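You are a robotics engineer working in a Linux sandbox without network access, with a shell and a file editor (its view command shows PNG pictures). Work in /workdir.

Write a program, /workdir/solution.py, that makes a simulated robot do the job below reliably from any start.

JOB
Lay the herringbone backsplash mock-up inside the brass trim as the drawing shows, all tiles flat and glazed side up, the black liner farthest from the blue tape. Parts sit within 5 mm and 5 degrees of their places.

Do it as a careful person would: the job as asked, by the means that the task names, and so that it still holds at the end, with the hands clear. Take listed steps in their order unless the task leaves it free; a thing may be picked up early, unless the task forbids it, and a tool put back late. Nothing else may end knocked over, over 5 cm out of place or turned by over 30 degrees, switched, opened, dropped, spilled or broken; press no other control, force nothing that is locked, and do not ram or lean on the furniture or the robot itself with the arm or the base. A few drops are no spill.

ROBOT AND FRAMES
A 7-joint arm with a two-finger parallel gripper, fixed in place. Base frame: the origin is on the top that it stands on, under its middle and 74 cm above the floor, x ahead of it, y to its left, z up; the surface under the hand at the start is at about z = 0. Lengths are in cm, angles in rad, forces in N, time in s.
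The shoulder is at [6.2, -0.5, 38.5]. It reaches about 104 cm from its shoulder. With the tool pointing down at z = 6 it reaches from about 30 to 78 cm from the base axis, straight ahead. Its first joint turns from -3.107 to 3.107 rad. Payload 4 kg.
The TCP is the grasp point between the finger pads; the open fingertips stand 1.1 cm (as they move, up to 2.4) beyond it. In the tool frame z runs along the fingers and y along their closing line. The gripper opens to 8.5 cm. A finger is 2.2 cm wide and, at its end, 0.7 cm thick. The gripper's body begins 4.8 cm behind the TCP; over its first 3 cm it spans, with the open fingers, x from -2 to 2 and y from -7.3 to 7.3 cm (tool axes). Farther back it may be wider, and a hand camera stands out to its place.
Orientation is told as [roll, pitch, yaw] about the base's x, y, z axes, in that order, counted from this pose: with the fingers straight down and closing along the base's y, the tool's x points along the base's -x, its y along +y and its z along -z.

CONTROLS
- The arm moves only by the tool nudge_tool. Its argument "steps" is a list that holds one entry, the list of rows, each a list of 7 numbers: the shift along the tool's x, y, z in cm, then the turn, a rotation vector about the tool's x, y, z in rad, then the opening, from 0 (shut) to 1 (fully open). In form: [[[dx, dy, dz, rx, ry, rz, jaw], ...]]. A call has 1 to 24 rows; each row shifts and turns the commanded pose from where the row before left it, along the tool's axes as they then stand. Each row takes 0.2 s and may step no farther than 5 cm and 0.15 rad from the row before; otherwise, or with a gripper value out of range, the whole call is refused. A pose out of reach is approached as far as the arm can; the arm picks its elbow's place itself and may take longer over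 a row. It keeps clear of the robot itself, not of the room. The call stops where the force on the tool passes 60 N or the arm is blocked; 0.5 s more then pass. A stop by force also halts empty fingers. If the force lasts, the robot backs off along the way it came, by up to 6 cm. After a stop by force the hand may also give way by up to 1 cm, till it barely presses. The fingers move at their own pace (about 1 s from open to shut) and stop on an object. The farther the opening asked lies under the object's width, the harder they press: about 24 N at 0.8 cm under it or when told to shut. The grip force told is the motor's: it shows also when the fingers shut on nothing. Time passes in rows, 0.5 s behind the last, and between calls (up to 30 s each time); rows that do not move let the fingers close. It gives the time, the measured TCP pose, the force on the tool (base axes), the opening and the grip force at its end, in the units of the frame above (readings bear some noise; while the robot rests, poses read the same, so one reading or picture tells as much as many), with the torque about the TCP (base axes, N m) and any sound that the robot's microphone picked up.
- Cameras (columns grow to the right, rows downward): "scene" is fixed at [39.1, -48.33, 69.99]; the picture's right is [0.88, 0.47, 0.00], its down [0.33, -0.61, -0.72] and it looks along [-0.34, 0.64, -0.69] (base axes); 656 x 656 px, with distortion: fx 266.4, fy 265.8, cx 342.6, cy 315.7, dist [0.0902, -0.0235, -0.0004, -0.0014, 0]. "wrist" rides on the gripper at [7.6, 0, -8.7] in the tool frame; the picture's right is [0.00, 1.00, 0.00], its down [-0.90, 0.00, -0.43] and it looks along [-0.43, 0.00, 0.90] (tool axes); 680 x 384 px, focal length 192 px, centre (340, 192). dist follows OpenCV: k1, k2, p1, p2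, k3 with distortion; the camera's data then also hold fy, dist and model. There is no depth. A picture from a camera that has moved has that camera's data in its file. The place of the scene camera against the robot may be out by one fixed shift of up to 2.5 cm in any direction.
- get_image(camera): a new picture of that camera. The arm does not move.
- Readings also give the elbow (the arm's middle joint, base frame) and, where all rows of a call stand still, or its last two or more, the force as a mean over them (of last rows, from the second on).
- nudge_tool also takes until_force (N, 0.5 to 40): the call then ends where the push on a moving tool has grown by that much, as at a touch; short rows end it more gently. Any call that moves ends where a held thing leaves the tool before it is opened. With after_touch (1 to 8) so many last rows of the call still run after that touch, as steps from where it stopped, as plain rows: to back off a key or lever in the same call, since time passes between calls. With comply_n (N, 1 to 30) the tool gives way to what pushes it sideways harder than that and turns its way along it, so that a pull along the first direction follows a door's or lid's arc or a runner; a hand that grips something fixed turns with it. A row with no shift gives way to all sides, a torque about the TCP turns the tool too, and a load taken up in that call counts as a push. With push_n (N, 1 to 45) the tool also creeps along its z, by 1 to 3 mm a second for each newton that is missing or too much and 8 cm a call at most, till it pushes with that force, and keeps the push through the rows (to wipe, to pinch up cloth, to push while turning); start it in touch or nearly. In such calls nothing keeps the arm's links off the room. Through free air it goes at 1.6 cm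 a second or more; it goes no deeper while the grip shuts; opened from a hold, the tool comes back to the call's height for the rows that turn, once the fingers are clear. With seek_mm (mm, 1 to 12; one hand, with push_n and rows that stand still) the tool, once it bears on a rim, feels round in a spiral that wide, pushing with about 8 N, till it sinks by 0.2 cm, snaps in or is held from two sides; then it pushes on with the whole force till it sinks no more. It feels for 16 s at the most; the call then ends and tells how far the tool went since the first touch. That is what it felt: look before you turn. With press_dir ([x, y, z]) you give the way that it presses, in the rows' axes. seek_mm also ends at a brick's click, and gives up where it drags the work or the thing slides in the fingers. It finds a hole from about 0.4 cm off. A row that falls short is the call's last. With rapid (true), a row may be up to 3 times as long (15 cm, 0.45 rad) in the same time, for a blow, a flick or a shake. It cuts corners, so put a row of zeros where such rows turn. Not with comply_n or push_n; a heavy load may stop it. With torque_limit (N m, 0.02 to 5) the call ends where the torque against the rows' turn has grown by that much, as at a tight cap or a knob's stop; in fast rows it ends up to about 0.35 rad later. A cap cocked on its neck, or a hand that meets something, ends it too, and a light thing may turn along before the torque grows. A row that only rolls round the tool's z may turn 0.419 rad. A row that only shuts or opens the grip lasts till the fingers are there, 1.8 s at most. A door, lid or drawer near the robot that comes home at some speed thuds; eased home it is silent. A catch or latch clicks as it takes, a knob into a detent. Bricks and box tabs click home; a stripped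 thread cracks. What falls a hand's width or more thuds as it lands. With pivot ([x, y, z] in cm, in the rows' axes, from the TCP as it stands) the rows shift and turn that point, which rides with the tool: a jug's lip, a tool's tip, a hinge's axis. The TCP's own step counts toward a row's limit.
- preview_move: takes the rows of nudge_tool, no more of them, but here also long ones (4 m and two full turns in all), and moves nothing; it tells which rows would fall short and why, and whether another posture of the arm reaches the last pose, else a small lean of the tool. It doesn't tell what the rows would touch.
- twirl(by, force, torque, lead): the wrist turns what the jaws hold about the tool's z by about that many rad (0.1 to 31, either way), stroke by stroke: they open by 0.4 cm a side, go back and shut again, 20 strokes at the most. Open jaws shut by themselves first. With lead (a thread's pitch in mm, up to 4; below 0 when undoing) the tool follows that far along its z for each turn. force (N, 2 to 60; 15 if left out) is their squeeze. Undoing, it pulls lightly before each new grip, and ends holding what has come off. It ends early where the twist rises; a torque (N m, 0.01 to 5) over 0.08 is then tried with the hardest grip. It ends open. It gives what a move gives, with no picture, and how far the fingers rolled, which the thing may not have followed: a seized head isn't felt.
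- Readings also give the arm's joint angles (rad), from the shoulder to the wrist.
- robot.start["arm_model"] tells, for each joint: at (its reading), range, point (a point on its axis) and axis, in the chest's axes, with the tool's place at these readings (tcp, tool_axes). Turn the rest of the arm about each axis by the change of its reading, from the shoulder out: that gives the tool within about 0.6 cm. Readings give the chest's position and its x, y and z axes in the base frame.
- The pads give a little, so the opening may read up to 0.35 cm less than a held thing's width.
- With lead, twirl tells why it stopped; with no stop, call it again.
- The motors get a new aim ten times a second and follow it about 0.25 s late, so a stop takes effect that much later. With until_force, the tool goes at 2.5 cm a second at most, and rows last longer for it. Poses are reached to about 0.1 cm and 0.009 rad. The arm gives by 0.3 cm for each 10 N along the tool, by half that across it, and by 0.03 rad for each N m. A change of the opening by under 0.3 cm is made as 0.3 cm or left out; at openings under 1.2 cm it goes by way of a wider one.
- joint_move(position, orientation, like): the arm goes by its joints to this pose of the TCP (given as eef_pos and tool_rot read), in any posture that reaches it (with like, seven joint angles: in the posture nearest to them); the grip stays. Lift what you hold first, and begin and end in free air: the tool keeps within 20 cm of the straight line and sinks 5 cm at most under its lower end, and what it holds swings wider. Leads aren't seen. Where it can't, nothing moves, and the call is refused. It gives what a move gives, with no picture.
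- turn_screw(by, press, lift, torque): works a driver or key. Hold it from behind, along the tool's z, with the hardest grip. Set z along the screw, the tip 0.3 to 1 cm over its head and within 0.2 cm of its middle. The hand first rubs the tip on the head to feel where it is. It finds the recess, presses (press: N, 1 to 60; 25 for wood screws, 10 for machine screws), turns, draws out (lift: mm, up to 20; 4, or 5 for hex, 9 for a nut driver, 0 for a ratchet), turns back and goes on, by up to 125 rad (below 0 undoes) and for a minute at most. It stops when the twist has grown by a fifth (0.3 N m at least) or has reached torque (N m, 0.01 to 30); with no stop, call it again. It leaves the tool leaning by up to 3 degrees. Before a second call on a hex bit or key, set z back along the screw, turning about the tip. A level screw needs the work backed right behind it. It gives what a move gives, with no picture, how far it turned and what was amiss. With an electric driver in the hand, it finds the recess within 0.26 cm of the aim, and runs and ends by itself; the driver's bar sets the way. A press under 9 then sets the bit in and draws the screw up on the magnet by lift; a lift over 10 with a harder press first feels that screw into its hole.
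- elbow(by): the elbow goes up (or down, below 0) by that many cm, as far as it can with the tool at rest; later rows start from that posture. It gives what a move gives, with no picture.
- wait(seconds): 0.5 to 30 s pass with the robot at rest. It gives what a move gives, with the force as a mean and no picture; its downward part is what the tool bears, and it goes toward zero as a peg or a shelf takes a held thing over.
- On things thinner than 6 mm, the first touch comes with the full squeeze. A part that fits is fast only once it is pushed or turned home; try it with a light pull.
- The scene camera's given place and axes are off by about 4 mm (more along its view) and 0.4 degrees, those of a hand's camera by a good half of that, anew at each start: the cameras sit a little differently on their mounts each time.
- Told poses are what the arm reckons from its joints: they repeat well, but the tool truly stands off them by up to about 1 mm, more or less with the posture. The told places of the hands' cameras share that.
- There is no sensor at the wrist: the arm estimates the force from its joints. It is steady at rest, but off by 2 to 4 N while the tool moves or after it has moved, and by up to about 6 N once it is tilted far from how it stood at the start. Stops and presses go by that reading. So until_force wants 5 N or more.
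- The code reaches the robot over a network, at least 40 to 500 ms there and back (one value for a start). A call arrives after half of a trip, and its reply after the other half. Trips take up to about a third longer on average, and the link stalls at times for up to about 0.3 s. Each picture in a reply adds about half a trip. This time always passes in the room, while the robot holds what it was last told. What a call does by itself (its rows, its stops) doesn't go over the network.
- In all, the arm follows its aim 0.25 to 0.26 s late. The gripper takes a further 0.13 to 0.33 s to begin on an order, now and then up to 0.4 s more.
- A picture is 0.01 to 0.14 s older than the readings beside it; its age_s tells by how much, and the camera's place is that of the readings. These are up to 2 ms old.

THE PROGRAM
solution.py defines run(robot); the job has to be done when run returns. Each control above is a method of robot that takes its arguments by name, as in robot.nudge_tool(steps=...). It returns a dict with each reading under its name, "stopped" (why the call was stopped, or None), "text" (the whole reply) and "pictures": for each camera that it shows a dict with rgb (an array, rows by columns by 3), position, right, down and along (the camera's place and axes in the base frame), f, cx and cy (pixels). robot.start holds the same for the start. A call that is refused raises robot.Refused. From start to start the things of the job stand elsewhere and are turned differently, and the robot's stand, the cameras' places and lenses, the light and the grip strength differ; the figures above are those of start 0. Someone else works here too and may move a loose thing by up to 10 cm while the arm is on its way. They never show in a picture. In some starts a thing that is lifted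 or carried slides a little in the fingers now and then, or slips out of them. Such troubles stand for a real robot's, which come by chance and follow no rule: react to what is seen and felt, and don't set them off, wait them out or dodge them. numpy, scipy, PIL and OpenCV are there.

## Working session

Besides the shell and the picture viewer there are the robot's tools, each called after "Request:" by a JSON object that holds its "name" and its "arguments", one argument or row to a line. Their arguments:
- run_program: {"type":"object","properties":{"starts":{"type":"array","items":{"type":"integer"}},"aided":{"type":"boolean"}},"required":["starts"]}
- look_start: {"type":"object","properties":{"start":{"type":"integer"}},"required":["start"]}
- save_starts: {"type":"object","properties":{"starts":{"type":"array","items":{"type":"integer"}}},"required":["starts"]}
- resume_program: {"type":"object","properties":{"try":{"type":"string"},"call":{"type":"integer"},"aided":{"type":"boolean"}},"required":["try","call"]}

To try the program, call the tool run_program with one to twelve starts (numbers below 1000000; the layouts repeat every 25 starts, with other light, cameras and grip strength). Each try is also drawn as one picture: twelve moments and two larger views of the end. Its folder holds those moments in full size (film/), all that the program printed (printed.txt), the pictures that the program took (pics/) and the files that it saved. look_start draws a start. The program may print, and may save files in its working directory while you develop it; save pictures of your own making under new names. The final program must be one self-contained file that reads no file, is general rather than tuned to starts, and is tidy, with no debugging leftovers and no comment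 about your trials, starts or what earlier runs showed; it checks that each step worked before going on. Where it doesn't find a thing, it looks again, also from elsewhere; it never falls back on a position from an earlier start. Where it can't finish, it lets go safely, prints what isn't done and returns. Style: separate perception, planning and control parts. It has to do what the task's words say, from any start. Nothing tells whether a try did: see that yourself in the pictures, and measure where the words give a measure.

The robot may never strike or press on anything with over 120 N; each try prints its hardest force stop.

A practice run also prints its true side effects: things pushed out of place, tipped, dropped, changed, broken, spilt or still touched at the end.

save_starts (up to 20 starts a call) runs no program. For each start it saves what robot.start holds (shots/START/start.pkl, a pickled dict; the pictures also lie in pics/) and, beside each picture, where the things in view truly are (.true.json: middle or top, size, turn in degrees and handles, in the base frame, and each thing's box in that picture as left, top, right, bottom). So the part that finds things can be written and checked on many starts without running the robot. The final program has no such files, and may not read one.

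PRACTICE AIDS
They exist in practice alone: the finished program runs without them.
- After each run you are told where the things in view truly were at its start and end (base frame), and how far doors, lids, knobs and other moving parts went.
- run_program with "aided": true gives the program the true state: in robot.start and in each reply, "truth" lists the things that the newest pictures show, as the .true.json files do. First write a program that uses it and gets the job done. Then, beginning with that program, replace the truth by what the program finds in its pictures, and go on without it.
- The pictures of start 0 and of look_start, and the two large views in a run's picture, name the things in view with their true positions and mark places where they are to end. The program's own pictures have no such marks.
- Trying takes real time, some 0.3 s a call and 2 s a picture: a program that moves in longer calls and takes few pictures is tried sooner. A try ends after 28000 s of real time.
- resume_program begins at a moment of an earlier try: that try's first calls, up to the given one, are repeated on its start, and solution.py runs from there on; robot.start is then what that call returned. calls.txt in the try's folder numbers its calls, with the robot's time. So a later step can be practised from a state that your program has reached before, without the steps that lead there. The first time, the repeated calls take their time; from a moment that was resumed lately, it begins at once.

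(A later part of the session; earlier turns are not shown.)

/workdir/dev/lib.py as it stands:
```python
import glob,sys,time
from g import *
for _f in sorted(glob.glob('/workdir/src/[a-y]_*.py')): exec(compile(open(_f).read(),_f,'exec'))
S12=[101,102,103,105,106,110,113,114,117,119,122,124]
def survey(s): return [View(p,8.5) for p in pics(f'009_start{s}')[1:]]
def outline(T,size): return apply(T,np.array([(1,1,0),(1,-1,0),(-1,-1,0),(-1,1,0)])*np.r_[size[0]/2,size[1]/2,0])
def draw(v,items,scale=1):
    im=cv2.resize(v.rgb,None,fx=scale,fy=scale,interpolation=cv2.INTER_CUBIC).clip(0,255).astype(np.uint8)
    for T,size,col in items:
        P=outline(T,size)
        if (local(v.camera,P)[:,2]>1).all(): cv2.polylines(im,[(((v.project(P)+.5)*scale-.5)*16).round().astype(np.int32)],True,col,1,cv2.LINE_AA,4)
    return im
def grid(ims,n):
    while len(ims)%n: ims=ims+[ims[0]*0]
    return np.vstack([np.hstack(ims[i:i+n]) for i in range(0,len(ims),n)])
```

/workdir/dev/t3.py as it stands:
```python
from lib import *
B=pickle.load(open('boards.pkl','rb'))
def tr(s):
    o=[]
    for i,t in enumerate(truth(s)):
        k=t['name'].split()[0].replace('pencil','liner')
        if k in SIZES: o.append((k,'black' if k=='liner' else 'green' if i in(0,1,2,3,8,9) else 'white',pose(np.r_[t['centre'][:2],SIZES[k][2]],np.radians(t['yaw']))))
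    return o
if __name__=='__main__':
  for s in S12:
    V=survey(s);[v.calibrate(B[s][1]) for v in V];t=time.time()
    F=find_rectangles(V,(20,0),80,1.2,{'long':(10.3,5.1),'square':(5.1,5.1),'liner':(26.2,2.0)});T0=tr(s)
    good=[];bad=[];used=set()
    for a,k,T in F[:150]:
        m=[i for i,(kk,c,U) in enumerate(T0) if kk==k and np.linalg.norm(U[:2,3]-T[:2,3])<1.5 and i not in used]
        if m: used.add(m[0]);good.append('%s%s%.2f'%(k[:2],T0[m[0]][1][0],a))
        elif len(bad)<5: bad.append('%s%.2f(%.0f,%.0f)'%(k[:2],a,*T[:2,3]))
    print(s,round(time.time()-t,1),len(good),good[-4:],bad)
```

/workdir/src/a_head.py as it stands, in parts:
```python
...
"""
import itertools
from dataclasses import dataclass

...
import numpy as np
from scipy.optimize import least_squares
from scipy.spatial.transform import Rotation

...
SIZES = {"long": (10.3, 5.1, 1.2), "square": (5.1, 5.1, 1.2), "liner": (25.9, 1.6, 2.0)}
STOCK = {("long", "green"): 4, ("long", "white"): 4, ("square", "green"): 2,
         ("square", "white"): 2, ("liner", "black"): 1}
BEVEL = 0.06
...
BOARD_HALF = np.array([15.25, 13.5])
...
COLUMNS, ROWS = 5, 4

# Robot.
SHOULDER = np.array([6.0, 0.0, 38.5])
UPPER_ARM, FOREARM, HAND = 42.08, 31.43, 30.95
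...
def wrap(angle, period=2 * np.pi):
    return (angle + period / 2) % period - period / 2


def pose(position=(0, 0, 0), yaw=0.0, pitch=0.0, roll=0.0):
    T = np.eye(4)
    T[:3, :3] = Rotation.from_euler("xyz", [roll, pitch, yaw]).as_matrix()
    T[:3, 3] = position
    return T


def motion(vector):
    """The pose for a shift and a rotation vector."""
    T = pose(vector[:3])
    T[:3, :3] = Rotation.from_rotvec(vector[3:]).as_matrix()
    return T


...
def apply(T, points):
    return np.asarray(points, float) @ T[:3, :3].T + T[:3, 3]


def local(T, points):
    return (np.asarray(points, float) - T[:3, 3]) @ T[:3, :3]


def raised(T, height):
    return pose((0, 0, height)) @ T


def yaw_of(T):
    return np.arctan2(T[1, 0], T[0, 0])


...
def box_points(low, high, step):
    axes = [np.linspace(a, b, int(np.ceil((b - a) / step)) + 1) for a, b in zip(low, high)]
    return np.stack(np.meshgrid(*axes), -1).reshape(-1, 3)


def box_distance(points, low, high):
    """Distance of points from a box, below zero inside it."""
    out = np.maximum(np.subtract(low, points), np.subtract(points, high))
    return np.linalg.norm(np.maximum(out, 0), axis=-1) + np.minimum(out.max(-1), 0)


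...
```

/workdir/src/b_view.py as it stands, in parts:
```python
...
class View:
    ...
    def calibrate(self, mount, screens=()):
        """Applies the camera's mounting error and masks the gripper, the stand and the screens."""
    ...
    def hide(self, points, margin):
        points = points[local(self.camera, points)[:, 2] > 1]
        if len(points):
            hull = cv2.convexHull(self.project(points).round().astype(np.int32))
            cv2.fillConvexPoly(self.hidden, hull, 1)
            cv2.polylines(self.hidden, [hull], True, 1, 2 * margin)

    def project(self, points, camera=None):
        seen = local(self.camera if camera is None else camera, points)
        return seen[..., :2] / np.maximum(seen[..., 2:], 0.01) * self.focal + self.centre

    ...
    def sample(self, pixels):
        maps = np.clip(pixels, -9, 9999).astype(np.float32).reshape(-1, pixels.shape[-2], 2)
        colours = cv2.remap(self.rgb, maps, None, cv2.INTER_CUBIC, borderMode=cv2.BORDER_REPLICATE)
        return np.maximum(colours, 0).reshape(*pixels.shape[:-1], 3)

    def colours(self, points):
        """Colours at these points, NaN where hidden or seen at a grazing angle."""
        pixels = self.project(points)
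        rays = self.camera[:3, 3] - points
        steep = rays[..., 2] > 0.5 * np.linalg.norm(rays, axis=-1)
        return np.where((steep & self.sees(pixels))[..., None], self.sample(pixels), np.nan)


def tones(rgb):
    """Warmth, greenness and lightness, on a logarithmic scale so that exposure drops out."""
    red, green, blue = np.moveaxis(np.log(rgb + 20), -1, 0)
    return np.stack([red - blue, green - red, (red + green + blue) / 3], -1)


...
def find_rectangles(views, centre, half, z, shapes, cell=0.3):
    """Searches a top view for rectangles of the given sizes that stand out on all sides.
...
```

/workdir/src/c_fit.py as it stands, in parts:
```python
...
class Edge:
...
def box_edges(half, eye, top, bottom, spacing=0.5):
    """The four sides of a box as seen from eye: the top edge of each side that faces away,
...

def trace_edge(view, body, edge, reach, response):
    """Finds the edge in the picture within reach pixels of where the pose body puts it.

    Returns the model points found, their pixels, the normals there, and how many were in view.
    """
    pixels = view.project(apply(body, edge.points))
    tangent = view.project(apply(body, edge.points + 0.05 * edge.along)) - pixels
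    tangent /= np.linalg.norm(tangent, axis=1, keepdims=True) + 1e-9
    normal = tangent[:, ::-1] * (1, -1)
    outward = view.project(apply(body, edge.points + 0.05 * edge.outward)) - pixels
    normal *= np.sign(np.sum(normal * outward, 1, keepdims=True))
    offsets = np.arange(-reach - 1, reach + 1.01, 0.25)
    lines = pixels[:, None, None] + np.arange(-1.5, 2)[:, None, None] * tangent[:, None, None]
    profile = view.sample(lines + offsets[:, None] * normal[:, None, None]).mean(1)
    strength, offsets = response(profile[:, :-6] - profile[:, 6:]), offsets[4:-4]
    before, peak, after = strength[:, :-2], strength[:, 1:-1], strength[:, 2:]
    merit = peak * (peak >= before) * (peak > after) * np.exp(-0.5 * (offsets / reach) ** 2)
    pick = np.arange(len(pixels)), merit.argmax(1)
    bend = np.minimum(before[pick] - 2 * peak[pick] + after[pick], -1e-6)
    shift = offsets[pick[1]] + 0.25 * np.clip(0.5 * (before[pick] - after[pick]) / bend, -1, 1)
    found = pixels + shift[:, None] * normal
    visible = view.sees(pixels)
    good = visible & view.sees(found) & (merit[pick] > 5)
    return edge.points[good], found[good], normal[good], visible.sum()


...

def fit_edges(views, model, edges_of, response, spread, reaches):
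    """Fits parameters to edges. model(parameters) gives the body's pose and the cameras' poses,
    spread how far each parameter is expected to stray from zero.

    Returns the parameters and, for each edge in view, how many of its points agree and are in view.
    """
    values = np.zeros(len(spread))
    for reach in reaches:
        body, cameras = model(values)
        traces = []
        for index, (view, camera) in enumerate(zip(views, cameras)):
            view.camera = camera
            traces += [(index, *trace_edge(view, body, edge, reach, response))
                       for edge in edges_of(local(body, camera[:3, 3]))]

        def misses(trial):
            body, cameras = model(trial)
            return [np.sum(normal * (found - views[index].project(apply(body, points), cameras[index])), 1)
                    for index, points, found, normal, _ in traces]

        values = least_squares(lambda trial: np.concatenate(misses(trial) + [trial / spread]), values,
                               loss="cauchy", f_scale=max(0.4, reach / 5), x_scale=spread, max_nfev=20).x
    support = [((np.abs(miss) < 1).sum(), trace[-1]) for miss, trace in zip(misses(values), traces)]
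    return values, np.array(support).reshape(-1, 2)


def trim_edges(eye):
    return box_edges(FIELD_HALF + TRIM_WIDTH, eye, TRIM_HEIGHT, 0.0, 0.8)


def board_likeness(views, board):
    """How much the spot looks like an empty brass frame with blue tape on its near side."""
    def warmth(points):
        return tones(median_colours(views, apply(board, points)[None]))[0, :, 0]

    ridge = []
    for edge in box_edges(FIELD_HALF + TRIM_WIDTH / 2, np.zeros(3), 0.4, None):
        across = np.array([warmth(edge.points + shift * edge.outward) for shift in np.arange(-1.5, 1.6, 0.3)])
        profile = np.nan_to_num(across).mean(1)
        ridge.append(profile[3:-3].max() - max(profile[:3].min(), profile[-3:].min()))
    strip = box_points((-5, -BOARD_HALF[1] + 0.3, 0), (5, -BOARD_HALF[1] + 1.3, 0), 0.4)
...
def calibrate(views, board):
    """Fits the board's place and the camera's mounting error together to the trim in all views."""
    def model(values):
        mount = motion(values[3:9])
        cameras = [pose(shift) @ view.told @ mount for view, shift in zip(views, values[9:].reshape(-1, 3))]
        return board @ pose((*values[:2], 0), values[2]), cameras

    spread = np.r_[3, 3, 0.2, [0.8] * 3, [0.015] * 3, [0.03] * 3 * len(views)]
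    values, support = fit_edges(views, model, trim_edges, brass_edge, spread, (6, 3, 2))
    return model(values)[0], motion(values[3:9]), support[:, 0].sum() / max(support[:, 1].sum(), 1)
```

View /workdir/view/a.png

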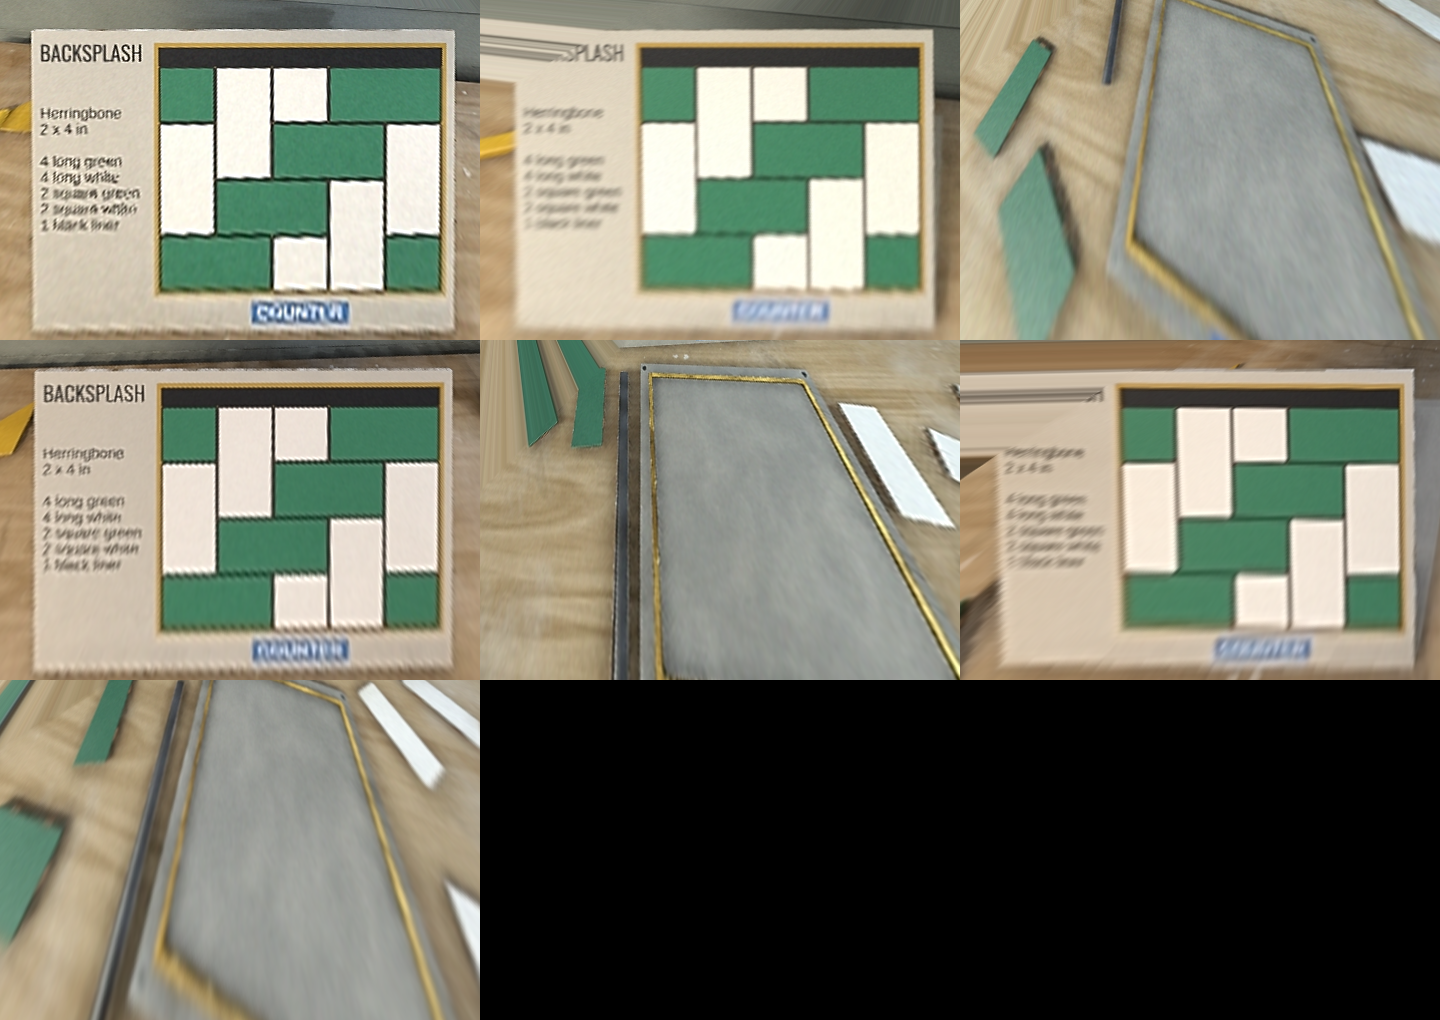

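```bash
cd /workdir/src && python3 - <<'E'
s=open('a_head.py').read()
s=s.replace("import itertools\n","import copy\nimport itertools\n").replace("from scipy.optimize import least_squares\n","")
s=s.replace('''
# Robot.''','''
# Drawing: its pose sits in the middle of the ochre frame, x to the right and y up the sheet.
FRAME_HALF = np.array([14.6, 12.75])
FRAME_HEIGHT = 14.45
SHEET_TILT = np.radians(60)
DRAWN_CELL, DRAWN_BOTTOM = 5.62, -12.15
EASEL = (-26.8, -8.4, 0.0), (15.4, 11.1, 26.6)

# Robot.''')
s+='''

@dataclass(eq=False)
class Part:
    kind: str
    colour: str
    pose: np.ndarray

    @property
    def box(self):
        length, width, height = SIZES[self.kind]
        return (-length / 2, -width / 2, -height), (length / 2, width / 2, 0.0)

    @property
    def turns(self):
        """The turns about its upright that leave it looking the same."""
        return [pose(yaw=yaw) for yaw in np.arange(0, 6, np.pi / 2 if self.kind == "square" else np.pi)]

    def points(self, step=30.0):
        return apply(self.pose, box_points(*self.box, step))

    def distance(self, points):
        """Distance of points from its footprint, below zero inside."""
        return box_distance(local(self.pose, points)[..., :2], *np.array(self.box)[:, :2])

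    def at(self, T):
        return Part(self.kind, self.colour, T)
'''
open('a_head.py','w').write(s)

s=open('b_view.py').read()
s=s.replace('''    def project(self''','''    def without(self, parts):
        """The same view with these parts masked."""
        other = copy.copy(self)
        other.hidden = self.hidden.copy()
        for part in parts:
            other.hide(part.points(3), 1)
        return other

    def project(self''')
open('b_view.py','w').write(s)

s=open('c_fit.py').read()
a=s.index('def fit_edges');b=s.index('def trim_edges')
s=s[:a]+'''def fit_edges(views, model, edges_of, response, spread, reaches):
    """Fits parameters to edges. model(parameters) gives the body's pose and the cameras' poses,
    spread how far each parameter is expected to stray from zero.

    Returns the parameters and, for each edge, how many of its points agree and how many are in view.
    """
    spread = np.asarray(spread, float)
    state, unit = np.zeros(len(spread)), np.eye(len(spread))

    def misses(trial):
        body, cameras = model(trial * spread)
        return [np.sum(normal * (found - views[index].project(apply(body, points), cameras[index])), 1)
                for index, points, found, normal, _ in traces]

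    for reach in reaches:
        body, cameras = model(state * spread)
        traces = [(index, *trace_edge(view, camera, body, edge, reach, response))
                  for index, (view, camera) in enumerate(zip(views, cameras))
                  for edge in edges_of(local(body, camera[:3, 3]))]
        miss = np.concatenate(misses(state))
        slope = np.array([(np.concatenate(misses(state + 1e-3 * step)) - miss) / 1e-3 for step in unit]).T
        change = np.zeros(len(spread))
        for scale in np.geomspace(reach, 0.4, 6):
            weighted = slope.T / (1 + ((miss + slope @ change) / scale) ** 2)
            change = -np.linalg.solve(weighted @ slope + unit, weighted @ miss + state)
        state += change
    support = [((np.abs(miss) < 1).sum(), trace[-1]) for miss, trace in zip(misses(state), traces)]
    return state * spread, np.array(support)


def fit_body(views, body, edges_of, response, spread, reaches):
    """The pose near body that fits the edges best, and the edges' support."""
    cameras = [view.camera for view in views]
    values, support = fit_edges(views, lambda values: (body @ motion(values), cameras),
                                edges_of, response, spread, reaches)
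    return body @ motion(values), support


def share(support):
    return support[:, 0].sum() / max(support[:, 1].sum(), 10)


'''+s[b:]
s=s.replace("def trace_edge(view, body,","def trace_edge(view, camera, body,")
s=s.replace("view.project(apply(body, edge.points))","view.project(apply(body, edge.points), camera)").replace("0.05 * edge.along)) -","0.05 * edge.along), camera) -").replace("0.05 * edge.outward)) -","0.05 * edge.outward), camera) -")
s=s.replace("support[:, 0].sum() / max(support[:, 1].sum(), 1)\n","share(support)\n")
s+='''

def register(view, board, parts):
    """The board's pose as this view has it, which takes up the arm's own error at this posture."""
    seen, support = fit_body([view.without(parts)], board, trim_edges, brass_edge, (0.2, 0.2, 0, 0, 0, 0.003), (3, 2))
    return seen if share(support) > 0.5 else board
'''
open('c_fit.py','w').write(s)
E
cat > d_things.py <<'E'


def frame_outlines(view):
    """Corner pixels of the four-sided patches of ochre and green in a view, clockwise."""
    warmth, greenness, _ = np.moveaxis(tones(cv2.GaussianBlur(view.rgb, (0, 0), 0.6)), -1, 0)
    for level in (0.35, 0.25, 0.45, 0.15, 0.55):
        mask = ((warmth > level) | (greenness > 0.25)).astype(np.uint8)
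        for contour in cv2.findContours(mask, cv2.RETR_LIST, cv2.CHAIN_APPROX_SIMPLE)[0]:
            hull = cv2.convexHull(contour)
            if cv2.contourArea(hull) > 4000:
                corners = cv2.approxPolyDP(hull, 0.02 * cv2.arcLength(hull, True), True)[:, 0]
                if len(corners) == 4:
                    yield corners


def find_drawing(view):
    """The pose of the drawing and the tiles that it shows, or None."""
    corners = np.array([(-1, 1, 0), (1, 1, 0), (1, -1, 0), (-1, -1, 0)]) * np.r_[FRAME_HALF, 0]
    heights = FRAME_HEIGHT + corners[:, 1] * np.sin(SHEET_TILT)
    eye = view.camera[:3, 3]
    for outline, first in itertools.product(list(frame_outlines(view)), range(4)):
        rays = np.c_[(np.roll(outline, first, 0) - view.centre) / view.focal, np.ones(4)] @ view.camera[:3, :3].T
        points = eye + rays * ((heights - eye[2]) / np.minimum(rays[:, 2], -0.01))[:, None]
        right = points[1] + points[2] - points[0] - points[3]
        sheet = pose(points.mean(0), np.arctan2(right[1], right[0]), 0, SHEET_TILT)
        if np.abs(apply(sheet, corners) - points).max() < 2.5:
            sheet, support = fit_body([view], sheet, lambda _: box_edges(FRAME_HALF, np.zeros(3), 0, None, 1),
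                                      brass_edge, (2, 2, 2, 0.05, 0.02, 0.05), (6, 3, 2))
            pattern = read_pattern(view, sheet) if share(support) > 0.6 else None
            if pattern:
                return sheet, pattern
    return None


def read_pattern(view, sheet):
    """The drawing's tiles as (colour, cells), or None if they do not add up to the stock."""
    def look(cell, x, y):
        x, y = np.meshgrid((cell[0] - COLUMNS // 2) * DRAWN_CELL + x, DRAWN_BOTTOM + (cell[1] + 0.5) * DRAWN_CELL + y)
        return tones(view.sample(view.project(apply(sheet, np.stack([x, y, 0 * x], -1)))))

    patch, crossing = np.linspace(-1.5, 1.5, 7), np.linspace(-1.4, 1.4, 29) + DRAWN_CELL / 2
    cells = list(itertools.product(range(COLUMNS), range(ROWS)))
    colour = {cell: "green" if np.median(look(cell, patch, patch)[..., 1]) > 0.2 else "white" for cell in cells}
    joints = []
    for cell, axis in itertools.product(cells, (0, 1)):
        other = (cell[0] + 1 - axis, cell[1] + axis)
        if colour.get(other) == colour[cell]:
            lightness = look(cell, *(crossing, patch)[::1 - 2 * axis])[..., 2].mean(axis)
            joints.append((np.median(lightness) - lightness.min(), cell, other))
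    pairs = [joint[1:] for joint in sorted(joints)[:sum(n for (kind, _), n in STOCK.items() if kind == "long")]]
    paired = [cell for pair in pairs for cell in pair]
    pattern = [(colour[tile[0]], tile) for tile in pairs + [(cell,) for cell in cells if cell not in paired]]
    kinds = [("long" if len(tile) == 2 else "square", name) for name, tile in pattern] + [("liner", "black")]
    complete = len(set(paired)) == len(paired) and all(kinds.count(key) == count for key, count in STOCK.items())
    return pattern if complete else None


def easel_frame(sheet):
    return pose((*sheet[:2, 3], 0), yaw_of(sheet))


def easel_points(sheet):
    points = box_points(*EASEL, 5)
    points[:, 1] = np.maximum(points[:, 1], EASEL[0][1] + points[:, 2] / np.tan(SHEET_TILT))
    return apply(easel_frame(sheet), points)


def part_edges(kind, eye):
    length, width, height = SIZES[kind]
    if kind != "liner":
        return box_edges((length / 2 - BEVEL, width / 2 - BEVEL), eye, 0.0, 0.0)
    radius = width / 2
    edges = box_edges((length / 2, radius), eye, -BEVEL, -height)
    for edge in edges:
        side = edge.outward[1]
        if side and side * eye[1] < radius:
            rise = np.arctan2(radius - side * eye[1], eye[2] + radius)
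            edge.points[:, 1:] = side * radius * np.cos(rise), radius * (np.sin(rise) - 1)
    return edges


def fit_part(views, part, spread=(0.6, 0.6, 0, 0, 0, 0.08), reaches=(5, 3, 2)):
    """The part's pose fitted to its edges, and how well its weakest pair of sides is borne out."""
    fitted, support = fit_body(views, part.pose, lambda eye: part_edges(part.kind, eye), any_edge, spread, reaches)
    sides = support.reshape(-1, 2, 2, 2).sum((0, 2))
    return fitted, float(np.min(sides[:, 0] / np.maximum(sides[:, 1], 4)))


def face_tones(views, part):
    """The greenness of a part in its greenest view and its lightness in its darkest: glare spoils the rest."""
    low, high = np.array(part.box) * (0.8, 0.6, 0)
    points = apply(part.pose, box_points(low, high, 0.7))[None]
    faces = [tones(view.colours(points))[0] for view in views]
    faces = [face[np.isfinite(face[:, 0])] for face in faces]
    faces = [(np.percentile(face[:, 1], 75), np.median(face[:, 2])) for face in faces if len(face) > 8]
    return (max(face[0] for face in faces), min(face[1] for face in faces)) if faces else (np.nan, np.nan)


def find_parts(views, centre, half, is_free):
    """The parts that lie on the table round centre, the clearest first. is_free(part) tells
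    whether a part could lie there at all."""
    shapes = {"long": SIZES["long"][:2], "square": SIZES["square"][:2], "liner": (26.2, 2.0)}
    parts = []
    for score, kind, T in find_rectangles(views, centre, half, SIZES["long"][2], shapes):
        part = Part(kind, "", raised(T, SIZES[kind][2] - T[2, 3]))
        if score < 0.55 or not is_free(part) or any(other.distance(part.points(1)).min() < -0.6 for other in parts):
            continue
        part.pose, support = fit_part(views, part)
        greenness, lightness = face_tones(views, part)
        part.colour = "black" if kind == "liner" else "green" if greenness > 0.12 else "white"
        if support > 0.3 and (lightness < 4.9 or kind != "liner"):
            parts.append(part)
    return parts
E
cd ../dev && cat > t7.py <<'E'
from t3 import *
for s in S12:
    V=survey(s);t=time.time();b,M,q=calibrate(V,B[s][0]@pose((.4,.3,0),.02));[v.calibrate(M) for v in V]
    D=[d for d in map(find_drawing,V) if d]
    if not D: print(s,'no drawing');continue
    sheet,pat=D[0];g=[['']*5 for _ in range(4)]
    for i,(c,t_) in enumerate(pat):
        for x,y in t_: g[3-y][x]=(chr(65+i) if c=='green' else chr(97+i))
    [v.calibrate(M,[easel_points(sheet)]) for v in V]
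    P=find_parts(V,(20,0),80,lambda p:box_distance(local(b,p.pose[:3,3])[:2],-BOARD_HALF,BOARD_HALF)>0);T0=tr(s);o=[];err=[]
    for p in P:
        k,c,U=min(T0,key=lambda x:np.linalg.norm(x[2][:2,3]-p.pose[:2,3]));e=np.linalg.norm(U[:2,3]-p.pose[:2,3])
        f=fit_part(V,p)[1];ft=face_tones(V,p)
        if e<1.5 and k==p.kind and c==p.colour: err.append((e,abs(wrap(yaw_of(U)-yaw_of(p.pose),np.pi/2))*57.3,f,ft[0] if c=='green' else np.nan,ft[0] if c=='white' else np.nan,ft[1] if c=='black' else np.nan))
        else: o.append((P.index(p),p.kind,p.colour,p.pose[:2,3].round().tolist(),round(f,2)))
    err=np.array(err)
    print(s,round(time.time()-t,1),round(q,2),'/'.join(map(''.join,g)),len(err),'max',np.nanmax(err,0)[[0,1,4,5]].round(2),'min',np.nanmin(err,0)[[2,3]].round(2),o)
E
python3 t7.py
```

```text
101 2.8 1.0 IdkFF/bdEEc/bHHac/GGjaL 13 max [ 0.22  1.01 -0.02  4.51] min [0.85 0.14] []
102 no drawing
103 2.9 1.0 IfkEE/cfGGh/cBBah/DDjaL 12 max [ 0.36  0.76 -0.02  4.5 ] min [0.89 0.16] [(5, 'long', 'white', [8.0, 61.0], 0.97)]
105 2.7 0.97 IdkFF/cdBBh/cGGah/EEjaL 13 max [0.23 1.28 0.02 4.38] min [0.68 0.37] []
106 2.7 0.99 IakFF/daGGc/dEEbc/HHjbL 13 max [0.21 0.59 0.09 4.41] min [0.73 0.32] []
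110 no drawing
113 2.7 1.0 IckGG/bcFFd/bEEad/HHjaL 13 max [0.25 0.58 0.05 4.44] min [0.86 0.34] []
114 2.6 0.99 IakFF/daEEc/dGGbc/HHjbL 13 max [0.29 1.24 0.   4.69] min [0.79 0.12] []
117 2.7 0.99 IakGG/baFFe/bDDce/HHjcL 13 max [ 0.31  0.75 -0.02  4.38] min [0.65 0.34] []
119 2.6 0.98 IbkHH/abGGf/aCCdf/EEjdL 13 max [0.26 0.9  0.03 4.53] min [0.72 0.32] []
122 2.8 1.0 IbkHH/abEEf/aGGdf/CCjdL 13 max [ 0.34  1.45 -0.    4.32] min [0.53 0.22] []
124 2.6 1.0 IekHH/beDDc/bGGac/FFjaL 13 max [0.23 0.92 0.06 4.9 ] min [0.6  0.19] []
```

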